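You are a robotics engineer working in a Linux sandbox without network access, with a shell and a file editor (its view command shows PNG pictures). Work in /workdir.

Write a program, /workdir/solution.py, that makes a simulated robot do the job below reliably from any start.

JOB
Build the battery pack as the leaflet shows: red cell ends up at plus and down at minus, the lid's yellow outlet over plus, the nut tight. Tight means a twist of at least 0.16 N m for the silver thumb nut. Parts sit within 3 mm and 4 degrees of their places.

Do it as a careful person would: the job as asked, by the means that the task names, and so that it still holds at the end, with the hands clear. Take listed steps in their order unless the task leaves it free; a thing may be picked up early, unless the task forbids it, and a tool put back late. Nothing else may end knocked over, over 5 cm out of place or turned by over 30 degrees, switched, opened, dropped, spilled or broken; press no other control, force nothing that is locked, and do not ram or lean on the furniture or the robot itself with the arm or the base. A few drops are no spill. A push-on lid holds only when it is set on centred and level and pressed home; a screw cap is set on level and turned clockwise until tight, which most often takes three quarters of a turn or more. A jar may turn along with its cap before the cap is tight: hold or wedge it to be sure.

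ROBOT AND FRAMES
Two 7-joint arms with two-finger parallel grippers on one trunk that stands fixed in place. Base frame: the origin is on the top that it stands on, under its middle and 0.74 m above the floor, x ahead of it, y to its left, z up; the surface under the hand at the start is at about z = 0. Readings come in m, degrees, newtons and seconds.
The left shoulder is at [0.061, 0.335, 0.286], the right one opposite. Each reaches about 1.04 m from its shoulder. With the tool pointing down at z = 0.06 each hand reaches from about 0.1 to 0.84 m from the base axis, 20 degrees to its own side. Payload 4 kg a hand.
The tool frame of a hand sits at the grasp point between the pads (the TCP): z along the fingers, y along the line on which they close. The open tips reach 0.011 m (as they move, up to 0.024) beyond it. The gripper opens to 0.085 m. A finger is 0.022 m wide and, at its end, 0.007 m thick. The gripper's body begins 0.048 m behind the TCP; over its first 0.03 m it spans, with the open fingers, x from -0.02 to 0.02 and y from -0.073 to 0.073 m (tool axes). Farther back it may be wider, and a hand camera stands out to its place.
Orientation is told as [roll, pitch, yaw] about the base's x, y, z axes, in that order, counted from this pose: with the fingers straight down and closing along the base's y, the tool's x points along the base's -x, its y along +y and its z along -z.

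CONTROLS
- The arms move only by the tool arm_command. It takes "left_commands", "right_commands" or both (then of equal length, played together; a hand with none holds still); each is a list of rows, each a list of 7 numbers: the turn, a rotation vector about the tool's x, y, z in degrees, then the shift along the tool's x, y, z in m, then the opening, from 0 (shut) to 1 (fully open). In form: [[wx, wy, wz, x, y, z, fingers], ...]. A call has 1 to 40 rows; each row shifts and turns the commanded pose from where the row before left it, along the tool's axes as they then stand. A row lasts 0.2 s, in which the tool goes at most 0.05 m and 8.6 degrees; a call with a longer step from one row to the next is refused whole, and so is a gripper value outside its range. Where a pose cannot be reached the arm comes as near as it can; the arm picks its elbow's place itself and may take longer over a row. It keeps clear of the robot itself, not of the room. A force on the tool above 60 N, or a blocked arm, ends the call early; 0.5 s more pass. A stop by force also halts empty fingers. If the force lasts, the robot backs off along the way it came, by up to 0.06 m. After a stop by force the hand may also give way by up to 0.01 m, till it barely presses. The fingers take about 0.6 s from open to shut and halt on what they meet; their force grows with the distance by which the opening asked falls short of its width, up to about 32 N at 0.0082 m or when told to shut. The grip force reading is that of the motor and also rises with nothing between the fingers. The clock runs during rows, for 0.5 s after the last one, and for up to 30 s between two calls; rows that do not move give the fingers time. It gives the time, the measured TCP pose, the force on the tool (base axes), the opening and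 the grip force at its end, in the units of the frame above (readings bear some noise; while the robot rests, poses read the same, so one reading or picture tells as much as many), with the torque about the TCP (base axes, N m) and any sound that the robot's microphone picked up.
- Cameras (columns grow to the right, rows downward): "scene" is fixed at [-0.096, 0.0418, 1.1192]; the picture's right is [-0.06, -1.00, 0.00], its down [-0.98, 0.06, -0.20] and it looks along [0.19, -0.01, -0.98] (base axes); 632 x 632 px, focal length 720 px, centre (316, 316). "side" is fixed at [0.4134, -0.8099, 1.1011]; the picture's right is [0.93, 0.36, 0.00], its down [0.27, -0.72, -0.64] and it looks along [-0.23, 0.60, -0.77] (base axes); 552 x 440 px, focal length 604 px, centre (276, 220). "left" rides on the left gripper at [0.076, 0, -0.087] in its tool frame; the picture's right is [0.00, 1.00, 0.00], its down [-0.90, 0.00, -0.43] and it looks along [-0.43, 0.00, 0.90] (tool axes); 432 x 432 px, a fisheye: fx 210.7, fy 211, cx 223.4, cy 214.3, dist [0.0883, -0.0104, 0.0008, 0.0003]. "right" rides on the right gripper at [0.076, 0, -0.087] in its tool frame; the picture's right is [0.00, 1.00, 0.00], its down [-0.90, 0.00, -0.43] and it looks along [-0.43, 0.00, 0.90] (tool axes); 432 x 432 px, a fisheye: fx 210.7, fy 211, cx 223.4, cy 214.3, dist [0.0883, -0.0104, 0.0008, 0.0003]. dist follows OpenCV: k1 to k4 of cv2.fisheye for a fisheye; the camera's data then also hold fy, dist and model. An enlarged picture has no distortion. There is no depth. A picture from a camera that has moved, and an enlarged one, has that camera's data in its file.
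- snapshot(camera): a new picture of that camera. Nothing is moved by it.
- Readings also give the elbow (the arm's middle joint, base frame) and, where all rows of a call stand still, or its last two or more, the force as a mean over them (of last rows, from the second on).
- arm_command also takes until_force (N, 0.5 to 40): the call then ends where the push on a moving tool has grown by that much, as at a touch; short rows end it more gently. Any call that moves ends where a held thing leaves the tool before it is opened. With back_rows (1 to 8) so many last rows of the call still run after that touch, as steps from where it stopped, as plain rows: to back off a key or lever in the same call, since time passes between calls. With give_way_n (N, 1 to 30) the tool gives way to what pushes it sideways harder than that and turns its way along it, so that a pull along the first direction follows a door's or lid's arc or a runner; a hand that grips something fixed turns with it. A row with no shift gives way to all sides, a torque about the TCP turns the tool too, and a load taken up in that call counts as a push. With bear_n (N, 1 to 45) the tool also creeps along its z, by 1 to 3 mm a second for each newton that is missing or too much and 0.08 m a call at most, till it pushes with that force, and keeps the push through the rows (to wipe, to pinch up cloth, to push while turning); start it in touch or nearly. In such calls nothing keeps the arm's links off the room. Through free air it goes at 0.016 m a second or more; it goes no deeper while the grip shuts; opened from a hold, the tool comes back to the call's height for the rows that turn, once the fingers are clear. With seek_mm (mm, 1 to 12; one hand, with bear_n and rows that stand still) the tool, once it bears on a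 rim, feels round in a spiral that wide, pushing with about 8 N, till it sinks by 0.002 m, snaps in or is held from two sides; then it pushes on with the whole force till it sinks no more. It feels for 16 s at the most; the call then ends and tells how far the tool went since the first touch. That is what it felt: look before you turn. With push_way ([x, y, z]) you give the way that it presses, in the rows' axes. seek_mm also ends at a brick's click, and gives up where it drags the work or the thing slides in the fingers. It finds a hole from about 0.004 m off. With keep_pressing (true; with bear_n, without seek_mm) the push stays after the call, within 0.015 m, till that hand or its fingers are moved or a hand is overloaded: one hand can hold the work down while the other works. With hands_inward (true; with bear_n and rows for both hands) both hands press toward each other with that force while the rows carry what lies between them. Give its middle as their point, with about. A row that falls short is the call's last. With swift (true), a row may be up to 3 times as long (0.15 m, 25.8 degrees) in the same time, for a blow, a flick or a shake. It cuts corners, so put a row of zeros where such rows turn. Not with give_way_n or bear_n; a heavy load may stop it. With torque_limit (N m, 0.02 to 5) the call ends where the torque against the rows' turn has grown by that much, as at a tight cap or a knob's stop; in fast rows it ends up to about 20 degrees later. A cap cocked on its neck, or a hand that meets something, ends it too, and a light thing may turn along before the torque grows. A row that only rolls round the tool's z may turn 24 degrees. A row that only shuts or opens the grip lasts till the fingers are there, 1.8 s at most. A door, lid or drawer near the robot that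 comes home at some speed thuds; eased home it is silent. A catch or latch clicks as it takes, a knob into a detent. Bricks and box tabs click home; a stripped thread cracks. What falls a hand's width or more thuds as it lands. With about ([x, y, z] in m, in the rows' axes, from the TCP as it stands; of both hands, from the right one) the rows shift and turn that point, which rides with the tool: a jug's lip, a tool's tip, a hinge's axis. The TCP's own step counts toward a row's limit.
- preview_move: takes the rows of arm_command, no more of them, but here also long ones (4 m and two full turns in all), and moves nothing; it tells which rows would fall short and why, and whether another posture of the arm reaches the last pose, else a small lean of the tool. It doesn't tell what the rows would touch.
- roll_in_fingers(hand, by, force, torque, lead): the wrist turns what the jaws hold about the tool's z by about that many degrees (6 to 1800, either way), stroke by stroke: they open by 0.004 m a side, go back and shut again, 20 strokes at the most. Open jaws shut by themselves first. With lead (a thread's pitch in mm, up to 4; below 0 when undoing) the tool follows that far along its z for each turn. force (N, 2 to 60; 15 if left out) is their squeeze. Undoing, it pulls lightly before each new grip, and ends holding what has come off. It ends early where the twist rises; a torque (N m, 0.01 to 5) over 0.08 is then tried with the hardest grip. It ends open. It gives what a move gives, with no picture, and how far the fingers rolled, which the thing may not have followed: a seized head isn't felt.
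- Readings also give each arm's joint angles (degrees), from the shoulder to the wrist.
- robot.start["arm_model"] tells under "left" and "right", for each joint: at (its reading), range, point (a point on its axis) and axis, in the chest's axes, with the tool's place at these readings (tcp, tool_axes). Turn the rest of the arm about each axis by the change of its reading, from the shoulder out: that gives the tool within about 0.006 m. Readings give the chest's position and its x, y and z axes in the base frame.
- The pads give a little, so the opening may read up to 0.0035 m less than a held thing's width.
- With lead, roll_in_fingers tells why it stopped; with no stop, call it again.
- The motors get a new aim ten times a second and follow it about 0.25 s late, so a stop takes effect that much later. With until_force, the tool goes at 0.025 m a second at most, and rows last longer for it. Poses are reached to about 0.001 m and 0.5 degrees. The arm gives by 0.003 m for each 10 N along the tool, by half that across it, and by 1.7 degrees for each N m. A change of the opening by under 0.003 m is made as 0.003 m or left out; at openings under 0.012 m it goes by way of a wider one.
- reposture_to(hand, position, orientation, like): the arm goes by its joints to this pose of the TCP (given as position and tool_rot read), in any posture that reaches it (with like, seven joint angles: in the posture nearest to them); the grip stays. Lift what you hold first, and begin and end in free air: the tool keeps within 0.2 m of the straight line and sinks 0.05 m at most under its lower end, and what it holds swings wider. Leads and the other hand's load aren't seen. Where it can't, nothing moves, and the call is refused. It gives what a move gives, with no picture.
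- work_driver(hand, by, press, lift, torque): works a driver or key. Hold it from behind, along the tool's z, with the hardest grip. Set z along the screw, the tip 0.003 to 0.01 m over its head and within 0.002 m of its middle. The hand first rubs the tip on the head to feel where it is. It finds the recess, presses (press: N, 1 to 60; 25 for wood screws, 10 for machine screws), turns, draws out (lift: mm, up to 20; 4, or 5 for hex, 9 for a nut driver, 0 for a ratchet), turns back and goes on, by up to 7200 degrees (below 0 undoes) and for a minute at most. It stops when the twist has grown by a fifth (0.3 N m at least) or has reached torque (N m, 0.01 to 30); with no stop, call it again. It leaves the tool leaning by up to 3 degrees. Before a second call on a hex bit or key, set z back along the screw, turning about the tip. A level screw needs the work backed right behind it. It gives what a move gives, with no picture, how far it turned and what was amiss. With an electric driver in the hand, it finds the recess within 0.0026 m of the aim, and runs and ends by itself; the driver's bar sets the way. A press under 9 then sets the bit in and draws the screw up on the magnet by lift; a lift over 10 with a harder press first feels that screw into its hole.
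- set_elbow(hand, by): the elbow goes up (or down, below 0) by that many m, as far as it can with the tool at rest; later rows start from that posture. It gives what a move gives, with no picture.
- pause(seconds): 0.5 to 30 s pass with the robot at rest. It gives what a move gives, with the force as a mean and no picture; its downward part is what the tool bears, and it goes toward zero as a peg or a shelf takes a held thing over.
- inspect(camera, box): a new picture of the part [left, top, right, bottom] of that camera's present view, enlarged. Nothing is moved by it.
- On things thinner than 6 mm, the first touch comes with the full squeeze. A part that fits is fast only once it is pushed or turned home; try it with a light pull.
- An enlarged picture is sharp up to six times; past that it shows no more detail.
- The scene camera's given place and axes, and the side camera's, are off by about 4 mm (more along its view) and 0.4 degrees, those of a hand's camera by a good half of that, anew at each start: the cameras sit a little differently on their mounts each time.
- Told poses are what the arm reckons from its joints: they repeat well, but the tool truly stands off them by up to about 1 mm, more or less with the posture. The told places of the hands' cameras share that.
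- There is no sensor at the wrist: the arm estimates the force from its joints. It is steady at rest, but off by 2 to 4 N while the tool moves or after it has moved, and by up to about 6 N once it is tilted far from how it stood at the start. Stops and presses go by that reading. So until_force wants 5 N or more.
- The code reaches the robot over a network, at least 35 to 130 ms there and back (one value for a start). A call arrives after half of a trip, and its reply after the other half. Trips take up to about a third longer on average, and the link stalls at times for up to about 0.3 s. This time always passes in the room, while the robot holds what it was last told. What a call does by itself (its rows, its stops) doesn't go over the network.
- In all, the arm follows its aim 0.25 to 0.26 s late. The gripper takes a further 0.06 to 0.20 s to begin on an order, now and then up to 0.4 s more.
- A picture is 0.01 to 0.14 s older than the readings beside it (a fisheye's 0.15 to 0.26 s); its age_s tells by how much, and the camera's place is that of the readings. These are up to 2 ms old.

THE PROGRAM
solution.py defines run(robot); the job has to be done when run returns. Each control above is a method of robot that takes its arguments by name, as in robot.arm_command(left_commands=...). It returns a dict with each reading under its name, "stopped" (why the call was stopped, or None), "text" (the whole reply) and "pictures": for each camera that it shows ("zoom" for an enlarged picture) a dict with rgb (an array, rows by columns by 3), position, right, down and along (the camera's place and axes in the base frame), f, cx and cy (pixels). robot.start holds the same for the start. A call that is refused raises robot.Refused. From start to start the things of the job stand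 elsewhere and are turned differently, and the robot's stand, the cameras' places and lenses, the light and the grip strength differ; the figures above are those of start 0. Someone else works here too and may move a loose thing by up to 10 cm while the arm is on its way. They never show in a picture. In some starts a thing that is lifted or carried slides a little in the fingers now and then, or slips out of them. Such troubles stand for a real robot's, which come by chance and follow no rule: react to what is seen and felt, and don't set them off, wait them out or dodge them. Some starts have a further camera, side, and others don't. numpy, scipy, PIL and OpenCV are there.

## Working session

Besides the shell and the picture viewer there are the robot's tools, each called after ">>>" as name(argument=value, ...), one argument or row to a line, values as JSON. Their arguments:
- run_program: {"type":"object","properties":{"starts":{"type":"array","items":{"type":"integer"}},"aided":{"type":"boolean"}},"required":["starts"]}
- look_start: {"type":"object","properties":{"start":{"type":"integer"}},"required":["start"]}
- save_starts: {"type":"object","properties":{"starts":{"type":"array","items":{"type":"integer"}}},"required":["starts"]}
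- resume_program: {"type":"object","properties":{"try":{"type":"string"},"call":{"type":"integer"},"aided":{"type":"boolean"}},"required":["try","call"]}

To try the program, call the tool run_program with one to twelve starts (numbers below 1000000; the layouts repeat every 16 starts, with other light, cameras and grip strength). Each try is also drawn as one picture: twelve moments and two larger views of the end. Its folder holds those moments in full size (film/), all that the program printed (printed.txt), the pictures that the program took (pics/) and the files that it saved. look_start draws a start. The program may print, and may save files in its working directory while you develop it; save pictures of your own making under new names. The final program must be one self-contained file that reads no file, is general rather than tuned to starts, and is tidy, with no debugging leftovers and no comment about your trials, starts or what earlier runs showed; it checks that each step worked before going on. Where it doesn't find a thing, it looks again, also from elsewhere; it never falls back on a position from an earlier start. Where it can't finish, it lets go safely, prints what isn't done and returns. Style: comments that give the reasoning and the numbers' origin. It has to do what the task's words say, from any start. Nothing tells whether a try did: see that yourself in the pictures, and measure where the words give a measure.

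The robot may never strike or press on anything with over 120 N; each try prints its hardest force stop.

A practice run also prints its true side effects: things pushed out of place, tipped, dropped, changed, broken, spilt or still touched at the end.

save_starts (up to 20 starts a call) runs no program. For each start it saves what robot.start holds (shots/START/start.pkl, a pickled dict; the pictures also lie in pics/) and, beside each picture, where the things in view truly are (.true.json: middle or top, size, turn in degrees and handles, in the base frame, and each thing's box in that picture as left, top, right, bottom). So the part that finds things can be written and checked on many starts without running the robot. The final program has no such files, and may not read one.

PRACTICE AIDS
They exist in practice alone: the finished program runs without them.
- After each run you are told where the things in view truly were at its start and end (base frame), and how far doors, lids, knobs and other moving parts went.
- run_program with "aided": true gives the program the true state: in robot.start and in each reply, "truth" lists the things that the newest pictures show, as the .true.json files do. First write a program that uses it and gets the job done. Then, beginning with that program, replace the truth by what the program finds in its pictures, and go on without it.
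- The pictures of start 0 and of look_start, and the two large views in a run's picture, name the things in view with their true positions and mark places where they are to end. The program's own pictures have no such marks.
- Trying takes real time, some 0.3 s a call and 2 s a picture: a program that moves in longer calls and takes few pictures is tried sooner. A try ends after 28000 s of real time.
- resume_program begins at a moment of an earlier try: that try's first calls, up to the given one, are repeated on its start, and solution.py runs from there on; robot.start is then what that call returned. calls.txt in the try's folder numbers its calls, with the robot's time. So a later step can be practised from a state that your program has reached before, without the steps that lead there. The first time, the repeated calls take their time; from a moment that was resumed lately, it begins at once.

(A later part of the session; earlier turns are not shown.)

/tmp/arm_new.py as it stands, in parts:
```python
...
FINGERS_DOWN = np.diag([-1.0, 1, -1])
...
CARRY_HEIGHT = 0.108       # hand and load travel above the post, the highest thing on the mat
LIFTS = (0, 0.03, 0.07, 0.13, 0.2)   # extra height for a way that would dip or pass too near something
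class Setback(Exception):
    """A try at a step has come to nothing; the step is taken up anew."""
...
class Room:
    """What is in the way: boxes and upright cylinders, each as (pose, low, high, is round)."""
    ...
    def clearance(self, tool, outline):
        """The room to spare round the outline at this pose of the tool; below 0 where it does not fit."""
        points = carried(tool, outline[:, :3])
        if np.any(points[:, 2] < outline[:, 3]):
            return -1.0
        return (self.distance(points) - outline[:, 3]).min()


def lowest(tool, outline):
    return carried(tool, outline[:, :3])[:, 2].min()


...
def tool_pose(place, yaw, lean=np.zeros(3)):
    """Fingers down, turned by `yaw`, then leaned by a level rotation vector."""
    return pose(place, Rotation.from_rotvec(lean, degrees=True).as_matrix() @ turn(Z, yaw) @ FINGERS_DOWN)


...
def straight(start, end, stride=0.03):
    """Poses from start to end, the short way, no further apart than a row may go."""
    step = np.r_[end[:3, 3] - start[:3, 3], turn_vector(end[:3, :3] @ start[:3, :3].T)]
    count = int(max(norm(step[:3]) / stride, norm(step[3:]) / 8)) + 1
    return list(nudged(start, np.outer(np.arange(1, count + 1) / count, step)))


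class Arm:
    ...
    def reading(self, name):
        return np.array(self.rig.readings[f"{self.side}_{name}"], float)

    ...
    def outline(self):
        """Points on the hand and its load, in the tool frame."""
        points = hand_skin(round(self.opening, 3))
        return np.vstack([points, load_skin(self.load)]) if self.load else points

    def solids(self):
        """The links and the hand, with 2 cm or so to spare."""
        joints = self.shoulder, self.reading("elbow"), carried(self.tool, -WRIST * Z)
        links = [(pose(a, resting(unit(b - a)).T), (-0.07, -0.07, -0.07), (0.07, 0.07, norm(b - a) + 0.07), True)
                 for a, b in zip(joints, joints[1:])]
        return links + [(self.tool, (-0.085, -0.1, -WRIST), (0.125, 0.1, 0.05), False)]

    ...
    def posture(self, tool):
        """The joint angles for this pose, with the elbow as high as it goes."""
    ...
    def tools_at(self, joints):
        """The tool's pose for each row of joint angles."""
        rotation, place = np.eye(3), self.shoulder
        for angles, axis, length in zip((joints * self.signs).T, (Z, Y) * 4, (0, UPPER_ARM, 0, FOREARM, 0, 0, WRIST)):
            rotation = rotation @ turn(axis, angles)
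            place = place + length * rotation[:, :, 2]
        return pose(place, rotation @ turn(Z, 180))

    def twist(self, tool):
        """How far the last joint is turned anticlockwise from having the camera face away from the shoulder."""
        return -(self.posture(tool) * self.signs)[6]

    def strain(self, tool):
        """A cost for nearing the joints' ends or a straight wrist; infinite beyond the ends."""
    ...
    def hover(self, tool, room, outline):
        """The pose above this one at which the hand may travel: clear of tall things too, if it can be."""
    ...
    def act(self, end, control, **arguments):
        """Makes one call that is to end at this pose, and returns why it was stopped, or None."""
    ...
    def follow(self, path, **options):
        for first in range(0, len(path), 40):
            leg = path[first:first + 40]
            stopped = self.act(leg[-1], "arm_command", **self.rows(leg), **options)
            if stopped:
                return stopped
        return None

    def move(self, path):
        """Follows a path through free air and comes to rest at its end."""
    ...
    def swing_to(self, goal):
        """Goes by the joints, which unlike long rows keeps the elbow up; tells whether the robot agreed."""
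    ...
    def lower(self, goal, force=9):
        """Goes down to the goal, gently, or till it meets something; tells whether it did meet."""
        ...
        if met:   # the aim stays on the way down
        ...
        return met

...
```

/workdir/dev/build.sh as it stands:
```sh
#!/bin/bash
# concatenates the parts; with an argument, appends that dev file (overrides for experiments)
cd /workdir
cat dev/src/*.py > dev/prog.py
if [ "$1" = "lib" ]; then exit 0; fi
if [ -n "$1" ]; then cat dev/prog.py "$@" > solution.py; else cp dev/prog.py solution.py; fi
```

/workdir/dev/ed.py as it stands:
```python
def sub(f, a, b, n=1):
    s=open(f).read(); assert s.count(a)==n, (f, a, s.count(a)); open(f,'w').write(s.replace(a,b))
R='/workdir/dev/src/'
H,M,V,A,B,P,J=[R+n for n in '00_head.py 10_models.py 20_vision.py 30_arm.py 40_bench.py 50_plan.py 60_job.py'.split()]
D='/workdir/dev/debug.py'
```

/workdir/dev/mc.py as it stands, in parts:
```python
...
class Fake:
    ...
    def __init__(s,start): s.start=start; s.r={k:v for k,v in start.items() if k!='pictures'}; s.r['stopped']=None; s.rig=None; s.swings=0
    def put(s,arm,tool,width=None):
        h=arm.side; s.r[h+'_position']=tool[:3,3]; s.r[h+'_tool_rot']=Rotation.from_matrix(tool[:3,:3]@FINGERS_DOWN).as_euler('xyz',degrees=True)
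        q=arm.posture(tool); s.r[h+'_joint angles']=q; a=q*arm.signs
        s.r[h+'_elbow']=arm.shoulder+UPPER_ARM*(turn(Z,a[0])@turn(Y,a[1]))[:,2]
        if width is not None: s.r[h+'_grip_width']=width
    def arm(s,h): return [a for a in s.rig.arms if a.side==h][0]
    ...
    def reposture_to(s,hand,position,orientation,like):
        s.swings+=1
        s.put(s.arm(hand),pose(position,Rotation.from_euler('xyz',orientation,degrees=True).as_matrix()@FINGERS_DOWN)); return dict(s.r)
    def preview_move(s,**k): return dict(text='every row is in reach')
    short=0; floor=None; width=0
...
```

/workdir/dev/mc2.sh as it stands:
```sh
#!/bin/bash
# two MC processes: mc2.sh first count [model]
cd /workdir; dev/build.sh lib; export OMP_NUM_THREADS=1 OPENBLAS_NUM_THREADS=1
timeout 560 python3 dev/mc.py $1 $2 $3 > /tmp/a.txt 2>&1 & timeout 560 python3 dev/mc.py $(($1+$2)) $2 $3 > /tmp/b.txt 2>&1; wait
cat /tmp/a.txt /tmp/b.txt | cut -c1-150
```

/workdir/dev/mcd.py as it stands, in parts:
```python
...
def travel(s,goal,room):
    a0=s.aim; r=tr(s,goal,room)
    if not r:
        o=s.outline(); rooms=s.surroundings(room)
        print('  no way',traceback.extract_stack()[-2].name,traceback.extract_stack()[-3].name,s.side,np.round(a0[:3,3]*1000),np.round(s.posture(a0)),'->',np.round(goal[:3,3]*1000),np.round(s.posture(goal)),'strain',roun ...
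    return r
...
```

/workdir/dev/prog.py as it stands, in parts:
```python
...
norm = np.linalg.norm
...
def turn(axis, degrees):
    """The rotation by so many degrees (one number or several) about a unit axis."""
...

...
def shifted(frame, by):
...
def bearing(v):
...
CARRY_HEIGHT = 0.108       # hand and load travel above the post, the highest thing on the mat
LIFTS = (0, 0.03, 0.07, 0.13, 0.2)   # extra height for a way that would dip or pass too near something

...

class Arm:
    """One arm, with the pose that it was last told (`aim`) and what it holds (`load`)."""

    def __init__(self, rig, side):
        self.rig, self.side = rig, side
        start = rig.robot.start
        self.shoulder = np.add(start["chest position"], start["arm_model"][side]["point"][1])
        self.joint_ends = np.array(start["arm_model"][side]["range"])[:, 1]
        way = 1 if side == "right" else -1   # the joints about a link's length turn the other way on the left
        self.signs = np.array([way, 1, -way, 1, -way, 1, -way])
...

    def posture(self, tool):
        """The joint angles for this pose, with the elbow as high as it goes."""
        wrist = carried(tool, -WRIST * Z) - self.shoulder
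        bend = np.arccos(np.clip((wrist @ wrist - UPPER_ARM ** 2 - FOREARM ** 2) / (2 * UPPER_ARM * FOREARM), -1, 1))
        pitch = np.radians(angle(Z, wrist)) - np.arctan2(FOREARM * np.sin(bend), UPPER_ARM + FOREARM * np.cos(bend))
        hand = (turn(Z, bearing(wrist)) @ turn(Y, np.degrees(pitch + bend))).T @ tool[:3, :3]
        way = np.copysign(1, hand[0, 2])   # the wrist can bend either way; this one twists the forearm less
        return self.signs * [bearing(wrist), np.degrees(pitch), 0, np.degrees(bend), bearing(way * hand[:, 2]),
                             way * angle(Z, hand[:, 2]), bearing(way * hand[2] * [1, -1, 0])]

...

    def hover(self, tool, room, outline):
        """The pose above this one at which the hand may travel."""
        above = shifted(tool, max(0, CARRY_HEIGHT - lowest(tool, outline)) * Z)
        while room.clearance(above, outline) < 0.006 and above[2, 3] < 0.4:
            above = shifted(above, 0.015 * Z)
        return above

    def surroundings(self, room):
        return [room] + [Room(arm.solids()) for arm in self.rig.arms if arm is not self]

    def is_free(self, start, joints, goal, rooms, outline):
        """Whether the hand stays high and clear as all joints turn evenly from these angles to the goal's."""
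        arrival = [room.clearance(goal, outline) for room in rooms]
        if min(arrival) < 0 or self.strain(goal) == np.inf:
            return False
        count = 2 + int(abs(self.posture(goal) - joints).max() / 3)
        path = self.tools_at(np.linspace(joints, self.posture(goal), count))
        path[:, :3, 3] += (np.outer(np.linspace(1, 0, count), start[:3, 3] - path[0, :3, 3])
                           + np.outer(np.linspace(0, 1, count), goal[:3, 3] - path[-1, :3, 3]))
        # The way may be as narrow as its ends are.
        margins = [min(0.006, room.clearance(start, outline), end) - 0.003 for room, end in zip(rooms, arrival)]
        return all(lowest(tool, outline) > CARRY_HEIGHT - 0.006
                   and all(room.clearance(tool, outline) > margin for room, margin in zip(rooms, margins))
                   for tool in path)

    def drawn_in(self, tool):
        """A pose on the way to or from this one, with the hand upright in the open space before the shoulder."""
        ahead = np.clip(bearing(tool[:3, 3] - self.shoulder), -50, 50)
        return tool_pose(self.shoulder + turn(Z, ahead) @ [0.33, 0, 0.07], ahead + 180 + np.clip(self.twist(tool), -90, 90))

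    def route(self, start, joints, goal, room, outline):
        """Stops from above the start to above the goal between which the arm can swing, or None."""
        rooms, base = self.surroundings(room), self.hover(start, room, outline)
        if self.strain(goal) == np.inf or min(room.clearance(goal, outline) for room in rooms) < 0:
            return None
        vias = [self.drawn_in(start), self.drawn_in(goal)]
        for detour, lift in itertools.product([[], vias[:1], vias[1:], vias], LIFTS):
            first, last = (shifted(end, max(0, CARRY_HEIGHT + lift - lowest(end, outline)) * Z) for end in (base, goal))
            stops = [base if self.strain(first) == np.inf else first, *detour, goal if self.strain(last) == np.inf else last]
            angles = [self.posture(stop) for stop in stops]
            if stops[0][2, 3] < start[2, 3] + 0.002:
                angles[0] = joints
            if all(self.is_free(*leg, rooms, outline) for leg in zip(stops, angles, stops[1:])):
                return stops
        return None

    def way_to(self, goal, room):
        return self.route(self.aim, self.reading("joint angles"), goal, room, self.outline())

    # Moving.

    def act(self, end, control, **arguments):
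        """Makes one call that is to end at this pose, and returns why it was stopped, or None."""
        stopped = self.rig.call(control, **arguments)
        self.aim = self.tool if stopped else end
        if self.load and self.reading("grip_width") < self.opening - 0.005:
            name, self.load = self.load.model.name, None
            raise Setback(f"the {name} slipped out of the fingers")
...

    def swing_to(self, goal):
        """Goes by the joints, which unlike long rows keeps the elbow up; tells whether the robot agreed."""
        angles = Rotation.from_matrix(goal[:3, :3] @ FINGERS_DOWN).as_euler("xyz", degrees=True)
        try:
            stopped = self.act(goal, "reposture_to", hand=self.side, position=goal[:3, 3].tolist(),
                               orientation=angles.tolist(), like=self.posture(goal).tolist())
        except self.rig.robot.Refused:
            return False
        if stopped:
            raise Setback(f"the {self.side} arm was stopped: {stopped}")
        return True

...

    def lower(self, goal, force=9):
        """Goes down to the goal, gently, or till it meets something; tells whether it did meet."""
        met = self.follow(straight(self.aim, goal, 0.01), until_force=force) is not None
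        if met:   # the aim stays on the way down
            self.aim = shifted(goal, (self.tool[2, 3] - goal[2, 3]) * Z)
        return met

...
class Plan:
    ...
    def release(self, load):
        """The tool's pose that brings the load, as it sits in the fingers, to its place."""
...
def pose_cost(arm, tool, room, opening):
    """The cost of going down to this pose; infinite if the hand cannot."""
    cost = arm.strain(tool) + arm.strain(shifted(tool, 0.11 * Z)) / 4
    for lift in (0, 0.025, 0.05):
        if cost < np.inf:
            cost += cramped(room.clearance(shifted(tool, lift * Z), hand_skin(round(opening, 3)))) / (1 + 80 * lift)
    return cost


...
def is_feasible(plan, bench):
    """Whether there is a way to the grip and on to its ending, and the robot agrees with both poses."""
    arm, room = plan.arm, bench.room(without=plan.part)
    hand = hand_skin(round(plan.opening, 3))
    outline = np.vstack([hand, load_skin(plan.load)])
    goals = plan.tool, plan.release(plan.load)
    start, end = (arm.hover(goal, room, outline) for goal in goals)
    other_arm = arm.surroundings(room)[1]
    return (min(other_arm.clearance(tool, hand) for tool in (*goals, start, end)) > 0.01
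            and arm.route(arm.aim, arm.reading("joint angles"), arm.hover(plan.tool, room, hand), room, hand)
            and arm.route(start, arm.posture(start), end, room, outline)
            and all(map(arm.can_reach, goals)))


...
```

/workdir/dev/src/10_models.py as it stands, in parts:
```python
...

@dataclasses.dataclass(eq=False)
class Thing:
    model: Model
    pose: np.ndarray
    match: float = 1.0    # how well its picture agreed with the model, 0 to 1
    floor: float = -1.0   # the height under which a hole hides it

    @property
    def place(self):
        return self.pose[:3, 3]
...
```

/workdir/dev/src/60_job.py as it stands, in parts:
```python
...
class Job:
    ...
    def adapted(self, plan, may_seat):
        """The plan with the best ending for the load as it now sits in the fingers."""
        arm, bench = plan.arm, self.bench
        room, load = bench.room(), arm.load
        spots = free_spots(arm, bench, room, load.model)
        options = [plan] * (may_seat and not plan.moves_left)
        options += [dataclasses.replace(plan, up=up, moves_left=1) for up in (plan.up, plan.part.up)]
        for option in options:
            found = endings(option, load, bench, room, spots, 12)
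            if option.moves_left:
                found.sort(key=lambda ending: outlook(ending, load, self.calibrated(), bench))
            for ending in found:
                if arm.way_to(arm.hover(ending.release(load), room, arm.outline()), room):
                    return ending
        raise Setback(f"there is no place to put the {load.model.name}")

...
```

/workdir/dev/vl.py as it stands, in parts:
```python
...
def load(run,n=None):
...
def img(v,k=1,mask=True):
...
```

```bash
cd /workdir && python3 - <<'E'
import sys; sys.path.insert(0,'dev')
from ed import *
s=open(A).read()
a=s.index('    def hover(self'); b=s.index('    # Moving.')
s=s[:a]+'''    def hover(self, tool, room, outline):
        """The pose above this one at which the hand may travel: clear of tall things too, if it can be."""
        low = shifted(tool, max(0, CARRY_HEIGHT - lowest(tool, outline)) * Z)
        for lift in np.arange(0, 0.36 - low[2, 3], 0.015):
            above = shifted(low, lift * Z)
            if self.strain(above) == np.inf:
                break
            if room.clearance(above, outline) >= 0.006:
                return above
        return low

    def surroundings(self, room):
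        return [room] + [Room(arm.solids()) for arm in self.rig.arms if arm is not self]

    def leg(self, start, end, rooms, outline):
        """Stops along the way on which all joints turn evenly; none if the hand does not stay high and clear.

        The robot accepts only ways that keep near a straight line, as they do
        while no joint but the last turns by more than 50 degrees.
        """
        change = abs(end.joints - start.joints)
        count = 1 + int(change[:6].max() / 50)
        each = 1 + int(change.max() / 3 / count)
        joints = np.linspace(start.joints, end.joints, count * each + 1)
        path = self.tools_at(joints)
        path[:, :3, 3] += np.linspace(start.tool[:3, 3] - path[0, :3, 3], end.tool[:3, 3] - path[-1, :3, 3], len(path))
        # The way may be as narrow as its ends are, and as low as its start.
        margins = [min(0.006, *(room.clearance(stop.tool, outline) for stop in (start, end))) - 0.003 for room in rooms]
        floor = min(CARRY_HEIGHT, lowest(start.tool, outline)) - 0.006
        for tool in path:
            if lowest(tool, outline) < floor or any(room.clearance(tool, outline) < margin
                                                    for room, margin in zip(rooms, margins)):
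                return []
        return [*map(Stop, path[each:-1:each], joints[each:-1:each]), end]

    def drawn_in(self, tool):
        """A pose on the way to or from this one, with the hand upright in the open space before the shoulder."""
        ahead = np.clip(bearing(tool[:3, 3] - self.shoulder), -50, 50)
        return tool_pose(self.shoulder + turn(Z, ahead) @ [0.33, 0, 0.07], ahead + 180 + np.clip(self.twist(tool), -90, 90))

    def route(self, start, goal, room, outline):
        """The stops of the shortest clear way from a stop to a pose, if there is any.

        The way may rise at either end and pass through the space before the shoulder.
        """
        rooms = self.surroundings(room)
        leg = functools.cache(lambda a, b: self.leg(a, b, rooms, outline))

        def stops(tools, like=0):
            return [Stop(tool, self.posture(tool, like)) for tool in tools
                    if self.strain(tool) < np.inf and min(room.clearance(tool, outline) for room in rooms) >= 0]

        ends = stops([goal])
        choices = [stops([shifted(start.tool, lift * Z) for lift in LIFTS], start.joints[4]),
                   stops([self.drawn_in(start.tool)]), stops([self.drawn_in(goal)]),
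                   stops([shifted(goal, lift * Z) for lift in LIFTS])] if ends else []
        ways = [[start, *filter(None, way)] for way in itertools.product(*([None, *vias] for vias in choices), ends)]
        ways.sort(key=lambda way: sum(20 + norm(b.joints - a.joints) for a, b in zip(way, way[1:])))
        for way in ways:
            if all(map(leg, way, way[1:])):
                return sum(map(leg, way, way[1:]), [])
        return []

    def way_to(self, goal, room, outline):
        return self.route(Stop(self.aim, self.reading("joint angles")), goal, room, outline)

'''+s[b:]
a=s.index('    def swing_to(self'); b=s.index('    def lower(self')
s=s[:a]+'''    def swing_to(self, stop):
        """Goes by the joints, which unlike long rows keeps the elbow up; tells whether the robot agreed."""
        angles = Rotation.from_matrix(stop.tool[:3, :3] @ FINGERS_DOWN).as_euler("xyz", degrees=True)
        try:
            stopped = self.act(stop.tool, "reposture_to", hand=self.side, position=stop.tool[:3, 3].tolist(),
                               orientation=angles.tolist(), like=stop.joints.tolist())
        except self.rig.robot.Refused:
            return False
        if stopped:
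            raise Setback(f"the {self.side} arm was stopped: {stopped}")
        return True

    def travel(self, goal, room):
        """Goes to a pose in free air; tells whether there was a way."""
        self.rise(room)
        stops = self.way_to(goal, room, self.outline())
        if not stops or not all(map(self.swing_to, stops)):
            return False
        self.move([goal])
        return True

    def rise(self, room):
        """Goes straight up to where the hand may travel, or as far as the joints let it."""
        above = self.hover(self.aim, room, self.outline())
        if above[2, 3] > self.aim[2, 3] + 0.002:
            stopped = self.follow(straight(self.aim, above, 0.02) + [above])
            if stopped:
                raise Setback(f"the {self.side} arm was stopped: {stopped}")
            self.aim = self.tool

'''+s[b:]
open(A,'w').write(s)
sub(A,'''LIFTS = (0, 0.03, 0.07, 0.13, 0.2)   #''','''LIFTS = (0.03, 0.07, 0.13, 0.2)   #''')
sub(A,'''    def posture(self, tool):
        """The joint angles for this pose, with the elbow as high as it goes."""''','''    def posture(self, tool, like=0):
        """The joint angles for this pose, with the elbow as high as it goes and the forearm twisted most nearly `like`."""''')
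sub(A,'''        way = np.copysign(1, hand[0, 2])   # the wrist can bend either way; this one twists the forearm less
''','''        twist = np.radians(like * self.signs[4])
        way = np.copysign(1, hand[:2, 2] @ [np.cos(twist), np.sin(twist)])   # the wrist can bend either way
''')
sub(A,'''class Arm:
''','''@dataclasses.dataclass(eq=False)
class Stop:
    """A place on an arm's way."""
    tool: np.ndarray
    joints: np.ndarray


class Arm:
''')
sub(P,'''            and arm.route(arm.aim, arm.reading("joint angles"), arm.hover(plan.tool, room, hand), room, hand)
            and arm.route(start, arm.posture(start), end, room, outline)
''','''            and arm.way_to(arm.hover(plan.tool, room, hand), room, hand)
            and arm.route(Stop(start, arm.posture(start)), end, room, outline)
''')
sub(P,'''    cost = arm.strain(tool) + arm.strain(shifted(tool, 0.11 * Z)) / 4
''','''    above = shifted(tool, 0.11 * Z)
    cost = arm.strain(tool) + arm.strain(above) / 4
    if cost < np.inf and abs(arm.posture(tool) - arm.posture(above)).max() > 90:   # the wrist would flip on the way
        return np.inf
''')
sub(J,'''                if arm.way_to(arm.hover(ending.release(load), room, arm.outline()), room):''','''                if arm.way_to(arm.hover(ending.release(load), room, arm.outline()), room, arm.outline()):''')
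# fake robot: keep the wrist branch through rows, obey `like`
f='/workdir/dev/mc.py'
sub(f,'''    def put(s,arm,tool,width=None):''','''    def put(s,arm,tool,width=None,like=None):''')
sub(f,'''q=arm.posture(tool); s.r''','''q=arm.posture(tool,s.r[h+'_joint angles'][4]) if like is None else np.array(like); s.short+=int(np.any(abs(q)>arm.joint_ends)); s.r''')
sub(f,'''as_matrix()@FINGERS_DOWN)); return dict(s.r)
    def preview''','''as_matrix()@FINGERS_DOWN),like=like); return dict(s.r)
    def preview''')
sub(f,'''np.round(s.posture(a0))''','''np.round(s.posture(a0))''',0)
E
dev/mc2.sh 1000 40
```

```text
seed 1029 layout 9 nut at [ 152. -242.   12.] up [0.7 0.  0.7] b133 gap 22: ok in 5, short 0, 12.1s
      drag [-35.  35.   0.] 1
      SETBACK the nut could not be taken where it lay 1
      drag [-13.  48.   0.] 1
      SETBACK the nut could not be taken where it lay 1
      right left=1 yaw 139 lean 46 -> [ 310. -670.   12.] yaw 60 lean 2 1
      right left=1 yaw -120 lean 25 -> [ 330. -630.   10.] yaw 90 lean 65 1
      right left=0 yaw 45 lean 0 -> [ 250. -430.  103.] yaw -150 lean 0 1
seed 1033 layout 9 nut at [ 163. -202.   12.] up [0.7 0.  0.7] b27 gap 3: ok in 3, short 0, 10.7s
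      drag [-35.  35.   0.] 1
      SETBACK the nut could not be taken where it lay 1
      right left=1 yaw -153 lean 18 -> [ 330. -690.   10.] yaw 120 lean 30 1
      right left=0 yaw 120 lean 0 -> [ 250. -430.  103.] yaw -150 lean 0 1
layouts [0, 1, 3, 4, 6, 7, 8, 9, 10, 11, 12, 14, 15]
cell 13 failed 0 with setbacks 0 steps [0 4 9] mean time 9.1
spacer 13 failed 0 with setbacks 0 steps [0 4 9] mean time 2.8
lid 5 failed 0 with setbacks 0 steps [0 2 1 2] mean time 4.9
nut 9 failed 0 with setbacks 2 steps [0 1 4 2 1 1] mean time 12.3
layouts [0, 1, 3, 4, 6, 7, 8, 9, 10, 11, 12, 14, 15]
cell 7 failed 0 with setbacks 0 steps [0 1 5 1] mean time 14.1
spacer 10 failed 0 with setbacks 0 steps [0 6 4] mean time 2.3
lid 5 failed 0 with setbacks 0 steps [0 1 3 1] mean time 6.9
nut 18 failed 0 with setbacks 0 steps [0 5 5 7 1] mean time 11.9
```

```bash
cd /workdir && cat > dev/notight.py <<'E'
MOST_STEPS = 22
def _no_tighten(s): s.is_tight = True
Job.tighten = _no_tighten
E
dev/build.sh dev/debug.py dev/notight.py
```

```text
(no output)
```

>>> run_program(
  starts=[102,35],
  aided=true,
)

```text
start 102: the program ran to its end; ended at 453 s after 273 calls; force stops 0; side effects: none; picture: runs/028_start102/film.png
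truly, at the start (base frame, m): green cell middle [0.366, -0.44, 0.041], turned 105.0 degrees; green cell middle [0.354, -0.395, 0.041], turned 105.0 degrees; green cell middle [0.37, -0.335, 0.035], turned -103.0 degrees; green cell middle [0.39, -0.528, 0.041], turned 105.0 degrees; blue cell spacer middle [0.338, -0.658, 0.006], turned -119.0 degrees; black contact lid middle [0.41, -0.834, 0.011], turned -44.0 degrees; silver thumb nut middle [0.223, -0.387, 0.008], turned -2.0 degrees; leaflet middle [0.538, 0.09, 0.133], turned -90.0 degrees; white pack shell middle [0.249, -0.53, 0.049], turned -90.0 degrees; wound stator middle [0.229, -0.02, 0.016], turned -90.0 degrees; wooden cell rack middle [0.372, -0.462, 0.015], turned -75.0 degrees; leaflet middle [0.554, -0.551, 0.133], turned -89.0 degrees
truly, at the end (base frame, m): green cell middle [0.249, -0.488, 0.043], turned 58.0 degrees; green cell middle [0.249, -0.513, 0.043], turned 74.0 degrees; green cell middle [0.249, -0.548, 0.043], turned 131.0 degrees; green cell middle [0.249, -0.572, 0.043], turned 14.0 degrees; blue cell spacer middle [0.249, -0.53, 0.062], turned -90.0 degrees; black contact lid middle [0.249, -0.53, 0.083], turned -90.0 degrees; silver thumb nut middle [0.249, -0.53, 0.099], turned -121.0 degrees; wound stator middle [0.229, -0.02, 0.016], turned -90.0 degrees; ball bearing middle [0.324, 0.41, 0.024], turned -90.0 degrees; gold shaft nut middle [0.324, 0.36, 0.028], turned 90.0 degrees; bearing peg board middle [0.324, 0.36, 0.013], turned -90.0 degrees; leaflet middle [0.538, 0.09, 0.133], turned -90.0 degrees; ball bearing middle [0.324, 0.31, 0.024], turned -90.0 degrees; spring clamp middle [0.531, 0.639, 0.013], turned 125.0 degrees; red motor bell middle [0.229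, 0.3, 0.024], turned -70.0 degrees
Setback: the cell slipped out of the fingers
The pack is built and the nut is tight.

start 35: the program ran to its end; ended at 696 s after 395 calls; force stops 0; side effects: none; picture: runs/028_start35/film.png
truly, at the start (base frame, m): 
truly, at the end (base frame, m): green cell middle [0.198, -0.538, 0.043], turned 171.0 degrees; green cell middle [0.199, -0.622, 0.043], turned -33.0 degrees; green cell middle [0.199, -0.597, 0.043], turned -144.0 degrees; green cell middle [0.199, -0.562, 0.043], turned 12.0 degrees; blue cell spacer middle [0.199, -0.58, 0.062], turned -89.0 degrees; black contact lid middle [0.199, -0.58, 0.083], turned -90.0 degrees; silver thumb nut middle [0.199, -0.58, 0.1], turned 95.0 degrees; wound stator middle [0.179, -0.07, 0.016], turned -90.0 degrees; leaflet middle [0.488, 0.04, 0.133], turned -90.0 degrees; spring clamp middle [0.481, 0.589, 0.013], turned 125.0 degrees; ball bearing middle [0.274, 0.36, 0.024], turned -90.0 degrees; gold shaft nut middle [0.274, 0.31, 0.028], turned 90.0 degrees; wooden cell rack middle [0.234, -0.343, 0.015], turned -99.0 degrees; bearing peg board middle [0.274, 0.31, 0.013], turned -90.0 degrees
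Setback: the cell slipped out of the fingers
Setback: the lid slipped out of the fingers
Setback: no lid is where one seemed to be
Setback: no lid is where one seemed to be
The pack is built and the nut is tight.
```

```bash
cd /workdir && grep -vE "note v|STEP|stop: row 1[0-9]|posture" runs/028_start102/log.txt | tail -32 | cut -c1-200; echo; grep -vE "stop: row 1[0-9]" runs/028_start35/log.txt | sed -n '/STEP filled \[0, 1, 2, 3, 4\]/,$p' | cut -c1-200 | head -60; grep -c posture runs/028*/log.txt
```

```text
[214.5 c134 r 94] PLAN right cell left=0 pick yaw 174 lean 0 tw 24 z 68.3 -> [ 248.7 -572.3   43. ] yaw 90 lean 0 tw -39
[229.2 c143 r 99]  picked w 0.0208 N 30.5 q [-31.8  20.   -0.8 109.8   0.5  50.3  24.8]
[234.9 c146 r102]  held v29 cell m0.71 d[0.6 0.  0.1] turn[-0.3  0.3 -0. ] [ 295.  -554.   142.8] | true [0.295, -0.554, 0.143] tilt 180 yaw 15.0
[242.7 c149 r105]  set_in True off [-0.3  0.1 -0.3]
[249.7 c155 r107]  seat v30 cell h=-0.6 m0.86 | true [0.249, -0.572, 0.043] tilt 180 yaw 15.0
[253.6 c158 r110]  refined v31 spacer m0.94 [ 337.5 -658.6    5.6] up[0. 0. 1.] b61.1 | true [0.338, -0.658, 0.006] tilt 0 yaw -119.0
[253.6 c160 r110] PLAN right spacer left=0 pick yaw 61 lean 0 tw -70 z 25.2 -> [ 248.6 -530.3   61.5] yaw 90 lean 0 tw -44
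[269.1 c170 r115]  picked w 0.0279 N 30.6 q [-49.4  28.2   1.1 104.6  -1.   47.1 -68.1]
[272.4 c173 r118]  held v33 spacer m0.75 d[-1.   0.  -0.1] turn[-0.   0.3  0. ] [ 294.7 -548.4  113.4] | true [0.295, -0.548, 0.113] tilt 1 yaw -90.0
[275.2 c176 r120]   stop: row 7 (right hand): the force 's line, as far alon [0.2487, -0.531, 0.0814] F [0.3, -2.0, 0.1] T [0.29, 0.19, 0.13] w 0.0279
[278.2 c176 r120]  set_in True off [ 0.1 -0.1  0.1]
[285.2 c182 r123]  seat v34 spacer h=-0.1 m0.45 | true [0.249, -0.53, 0.062] tilt 0 yaw -90.0
[291.3 c186 r126]  refined v35 lid m0.74 [ 409.2 -833.9    7. ] up[0. 0. 1.] b136.2 | true [0.41, -0.834, 0.011] tilt 0 yaw -44.0
[291.3 c188 r126] PLAN right lid left=0 pick yaw 136 lean 0 tw 11 z 25.1 -> [ 248.6 -530.3   79. ] yaw 90 lean 0 tw -44
[307.4 c198 r131]  picked w 0.0279 N 30.9 q [-55.2  49.7   0.7  61.6  -1.   68.8  12.4]
[313.3 c202 r134]  held v37 lid m0.43 d[-0.5 -0.1 -0.2] turn[-0.  -0.2  0. ] [ 295.  -548.7  115. ] | true [0.295, -0.549, 0.119] tilt 1 yaw -90.0
[316.1 c205 r136]   stop: row 5 (right hand): the force 's line, as far alon [0.249, -0.5306, 0.097] F [-2.2, -2.1, 2.1] T [0.3, -0.22, -0.09] w 0.0279
[318.5 c205 r136]  set_in True off [ 0.5  0.5 -0.4]
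[324.8 c211 r139]  seat v38 lid h=-0.2 m0.64 | true [0.249, -0.53, 0.083] tilt 0 yaw -90.0
[341.2 c217 r144]  refined v39 nut m0.90 [ 222.9 -387.8   10.5] up[0. 0. 1.] b0.8 | true [0.223, -0.387, 0.008] tilt 0 yaw -2.0
[341.2 c219 r144] PLAN right nut left=1 pick yaw -179 lean 18 tw 3 z 27.5 -> [ 268.6 -730.3   10.5] yaw 120 lean 18 tw 1
[362.9 c229 r150]  picked w 0.0248 N 30.8 q [-13.   13.5  -0.4 133.8   5.4  50.4   9.3]
[368.8 c233 r154]  held v42 nut m0.75 d[-0.4 -0.2  0.1] turn[-0.   0.2  0. ] [ 288.3 -776.2  118.2] | true [0.289, -0.777, 0.116] tilt 1 yaw -63.0
[381.8 c236 r163]  set_in True off [-0.2  0.4 -0.4]
[401.1 c245 r169]  refined v43 nut m0.94 [ 268.4 -730.8   10.6] up[0. 0. 1.] b-79.4 | true [0.269, -0.73, 0.008] tilt 0 yaw -64.0
[401.1 c247 r169] PLAN right nut left=0 pick yaw 116 lean 0 tw -3 z 28.2 -> [ 248.6 -530.3  102.5] yaw -150 lean 0 tw 76
[423.1 c257 r175]  picked w 0.0248 N 31.0 q [-61.5  30.2   1.7 100.3  -1.   49.4  -0.7]
[429.0 c260 r179]  held v46 nut m0.71 d[-0.5 -0.1  0. ] turn[-0.2 -0.   0. ] [ 228.7 -484.4  118.3] | true [0.23, -0.484, 0.116] tilt 1 yaw 31.0
[431.6 c263 r181]   stop: row 3 (right hand): the force 's line, as far alon [0.2488, -0.53, 0.1187] F [-1.1, -1.0, 0.5] T [0.3, 0.04, 0.13] w 0.0248
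[433.3 c263 r181]  set_in True off [-0.1  0.3 -1.2]
[446.0 c270 r189]  seat v47 nut h=5.1 m0.94 | true [0.249, -0.53, 0.099] tilt 0 yaw -121.0
[452.9 c273 r191] END

[294.6 c192 r133] STEP filled [0, 1, 2, 3, 4] loose l0.40(202,-171,14) n0.80(52,-493,10) l0.51(301,-602,7) l0.38(269,-331,14)
[304.7 c195 r137]  note v40 l0.65(300,-602,7) complete
[304.7 c195 r137]  refined v40 lid m0.65 [ 301.1 -602.5    7.1] up[0. 0. 1.] b-102.0 | true [0.302, -0.602, 0.011] tilt 0 yaw 78.0
[304.7 c197 r138] PLAN right lid left=0 pick yaw -102 lean 0 tw 126 z 25.1 -> [ 198.5 -580.    79. ] yaw 90 lean 0 tw -30
[318.9 c207 r143]   stop: row 6 (right hand): the held thing left the tool;  [0.3016, -0.6028, 0.1283] F [-0.1, 1.2, -0.9] T [-0.17, -0.16, -0.3] w 0.0
[320.5 c207 r143] SETBACK the lid slipped out of the fingers
[326.6 c212 r145]  seat v42 lid h=None m0.08 | true [0.312, -0.603, 0.014] tilt 90 yaw 41.0
[337.4 c217 r151]  note v43  complete
[337.4 c217 r151] STEP filled [0, 1, 2, 3, 4] loose l0.40(202,-171,14) n0.80(52,-493,10) l0.38(269,-331,14)
[345.6 c221 r154]  note v44 l0.55(237,-172,14) complete
[349.8 c224 r157]  note v45  complete
[357.6 c227 r160]  note v46  complete
[369.4 c230 r164]  note v47  complete
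[369.4 c230 r164] SETBACK no lid is where one seemed to be
[378.9 c235 r167]  seat v48 lid h=None m0.04 | true [0.312, -0.603, 0.014] tilt 90 yaw 41.0
[387.2 c240 r172]  note v49  complete
[387.2 c240 r172] STEP filled [0, 1, 2, 3, 4] loose n0.80(52,-493,10) l0.29(269,-331,14)
[394.6 c244 r175]  note v50  
[398.9 c247 r177]  note v51 l0.51(267,-320,14) complete
[406.3 c250 r180]  note v52  
[418.5 c253 r184]  note v53  
[418.5 c253 r184] SETBACK no lid is where one seemed to be
[425.1 c257 r187]  seat v54 lid h=None m0.00 | true [0.312, -0.603, 0.014] tilt 90 yaw 41.0
[433.4 c262 r191]  note v55  
[433.4 c263 r194]  note v56 n0.93(48,-497,10) 
[433.4 c264 r196]  note v57 l0.55(314,-602,13) n0.80(52,-493,10) complete
[433.4 c264 r196] STEP filled [0, 1, 2, 3, 4] loose l0.55(314,-602,13) n0.80(52,-493,10)
[446.8 c268 r200]  note v58 l0.55(313,-606,14) complete
[446.8 c268 r200]  refined v58 lid m0.55 [ 313.3 -607.1   14.1] up[0. 1. 0.] b-139.2 | true [0.312, -0.603, 0.014] tilt 90 yaw 41.0
[446.8 c270 r201] PLAN right lid left=2 pick yaw 41 lean 25 tw -36 z 28.1 -> [ 198.5 -800.    56.5] yaw 150 lean 65 tw 3
[471.1 c281 r210]  picked w 0.014 N 28.4 q [-65.2  27.7   3.5 112.7 -32.1  53.2 -47.9]
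[485.5 c288 r226]  held v60 lid m0.53 d[ 3.8 -0.2  5.8] turn[ 0.1  0.  -0.1] [ 223.9 -756.9  165.6] | true [0.221, -0.76, 0.166] tilt 90 yaw 145.0
[485.5 c288 r228] ADAPTED right lid left=1 pick yaw 41 lean 25 tw -36 z 28.1 -> [ 298.5 -740.    56.5] yaw 90 lean 65 tw -17
[504.3 c293 r247]  set_in True off [ 0.3 -1.  -0.2]
[505.6 c294 r248] STEP filled [0, 1, 2, 3, 4] loose n0.80(52,-493,10) l1.00(298,-741,56)
[523.0 c302 r254]  note v61 l0.74(332,-723,7) complete
[526.4 c305 r257]  note v62 l0.75(332,-723,7) complete
[534.3 c308 r260]  note v63 l0.80(331,-723,7) complete
[534.3 c308 r260]  refined v63 lid m0.80 [ 331.7 -723.9    7.1] up[0. 0. 1.] b-0.7 | true [0.333, -0.724, 0.011] tilt 0 yaw 179.0
[534.3 c310 r260] PLAN right lid left=0 pick yaw -1 lean 6 tw -114 z 26.2 -> [ 198.5 -580.    79. ] yaw 90 lean 6 tw -23
[554.1 c320 r267]  picked w 0.0281 N 29.0 q [ -56.7   31.4    3.3   98.8   -9.2   46.9 -115.4]
[561.3 c323 r272]  held v65 lid m0.47 d[-0.9  0.3 -0.1] turn[ 0.  -0.1 -0. ] [ 152.2 -597.9  115.4] | true [0.153, -0.598, 0.119] tilt 0 yaw -90.0
[564.1 c326 r276]   stop: row 5 (right hand): the force 's line, as far alon [0.1988, -0.5822, 0.0976] F [0.0, 1.1, 2.6] T [-0.01, -0.13, 0.15] w 0.0281
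[566.6 c326 r276]  set_in True off [-0.  -0.2 -0.2]
[573.7 c332 r279]  seat v66 lid h=-0.4 m0.71 | true [0.199, -0.58, 0.083] tilt 0 yaw -90.0
[573.7 c332 r279] STEP filled [0, 1, 2, 3, 4, 5] loose n0.80(52,-493,10)
[577.6 c335 r281]  note v67 n0.91(53,-498,10) complete
[585.9 c338 r284]  refined v67 nut m0.91 [  53.1 -498.7   10.5] up[0. 0. 1.] b-91.8 | true [0.054, -0.499, 0.008] tilt 0 yaw 166.0
[585.9 c340 r284] PLAN right nut left=1 pick yaw 88 lean 18 tw -0 z 27.4 -> [ 318.5 -720.    10.5] yaw 120 lean 18 tw -3
[607.3 c350 r291]  picked w 0.0246 N 29.2 q [-88.8  13.3   4.1 134.   -0.5  50.7   1.4]
[613.4 c354 r295]  held v70 nut m0.73 d[-1.6  0.  -0.1] turn[-0.1 -0.1  0. ] [ 363.7 -737.6  118.4] | true [0.365, -0.738, 0.116] tilt 1 yaw -163.0
[626.1 c357 r305]  set_in True off [ 0.3 -0.3 -0.4]
[627.4 c358 r305] STEP filled [0, 1, 2, 3, 4, 5] loose n1.00(318,-720,10)
[635.0 c363 r308]  note v71 n0.94(319,-721,10) complete
[643.3 c366 r311]  refined v71 nut m0.94 [ 319.2 -721.5   10.6] up[0. 0. 1.] b-34.8 | true [0.32, -0.721, 0.008] tilt 0 yaw -163.0
[643.3 c368 r311] PLAN right nut left=0 pick yaw 130 lean 0 tw 6 z 28.2 -> [ 198.5 -580.   102.5] yaw -180 lean 0 tw 60
[665.6 c378 r317]  picked w 0.025 N 28.7 q [-56.   32.    1.1  96.6  -0.8  51.3   7.7]
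[670.4 c381 r319]  held v74 nut m0.88 d[-0.6 -0.4 -0.1] turn[-0.  -0.1  0. ] [ 179.1 -534.1  118.4] | true [0.18, -0.534, 0.116] tilt 0 yaw -113.0
[673.1 c384 r321]   stop: row 3 (right hand): the force 's line, as far alon [0.1991, -0.5802, 0.1194] F [-0.2, 0.8, 0.3] T [0.05, 0.11, -0.08] w 0.0246
[674.8 c384 r321]  set_in True off [-0.1  0.2 -0.8]
runs/028_start102/log.txt:0
runs/028_start35/log.txt:0
```

```bash
cd /workdir && python3 - <<'E'
import sys; sys.path.insert(0,'dev')
from vl import *
v=load('028_start102',34); w=load('028_start102',33)
a=[cv2.imread('runs/027_start102/pics/200_zoom.png'),img(w,mask=False),cv2.imread('runs/027_start102/pics/210_zoom.png'),img(v,mask=False)]
a=[cv2.resize(i,(648,648),interpolation=cv2.INTER_CUBIC) for i in a]
cv2.imwrite('view/a.png',np.vstack([np.hstack(a[:2]),np.hstack(a[2:])]))
E
```

```text
(no output)
```

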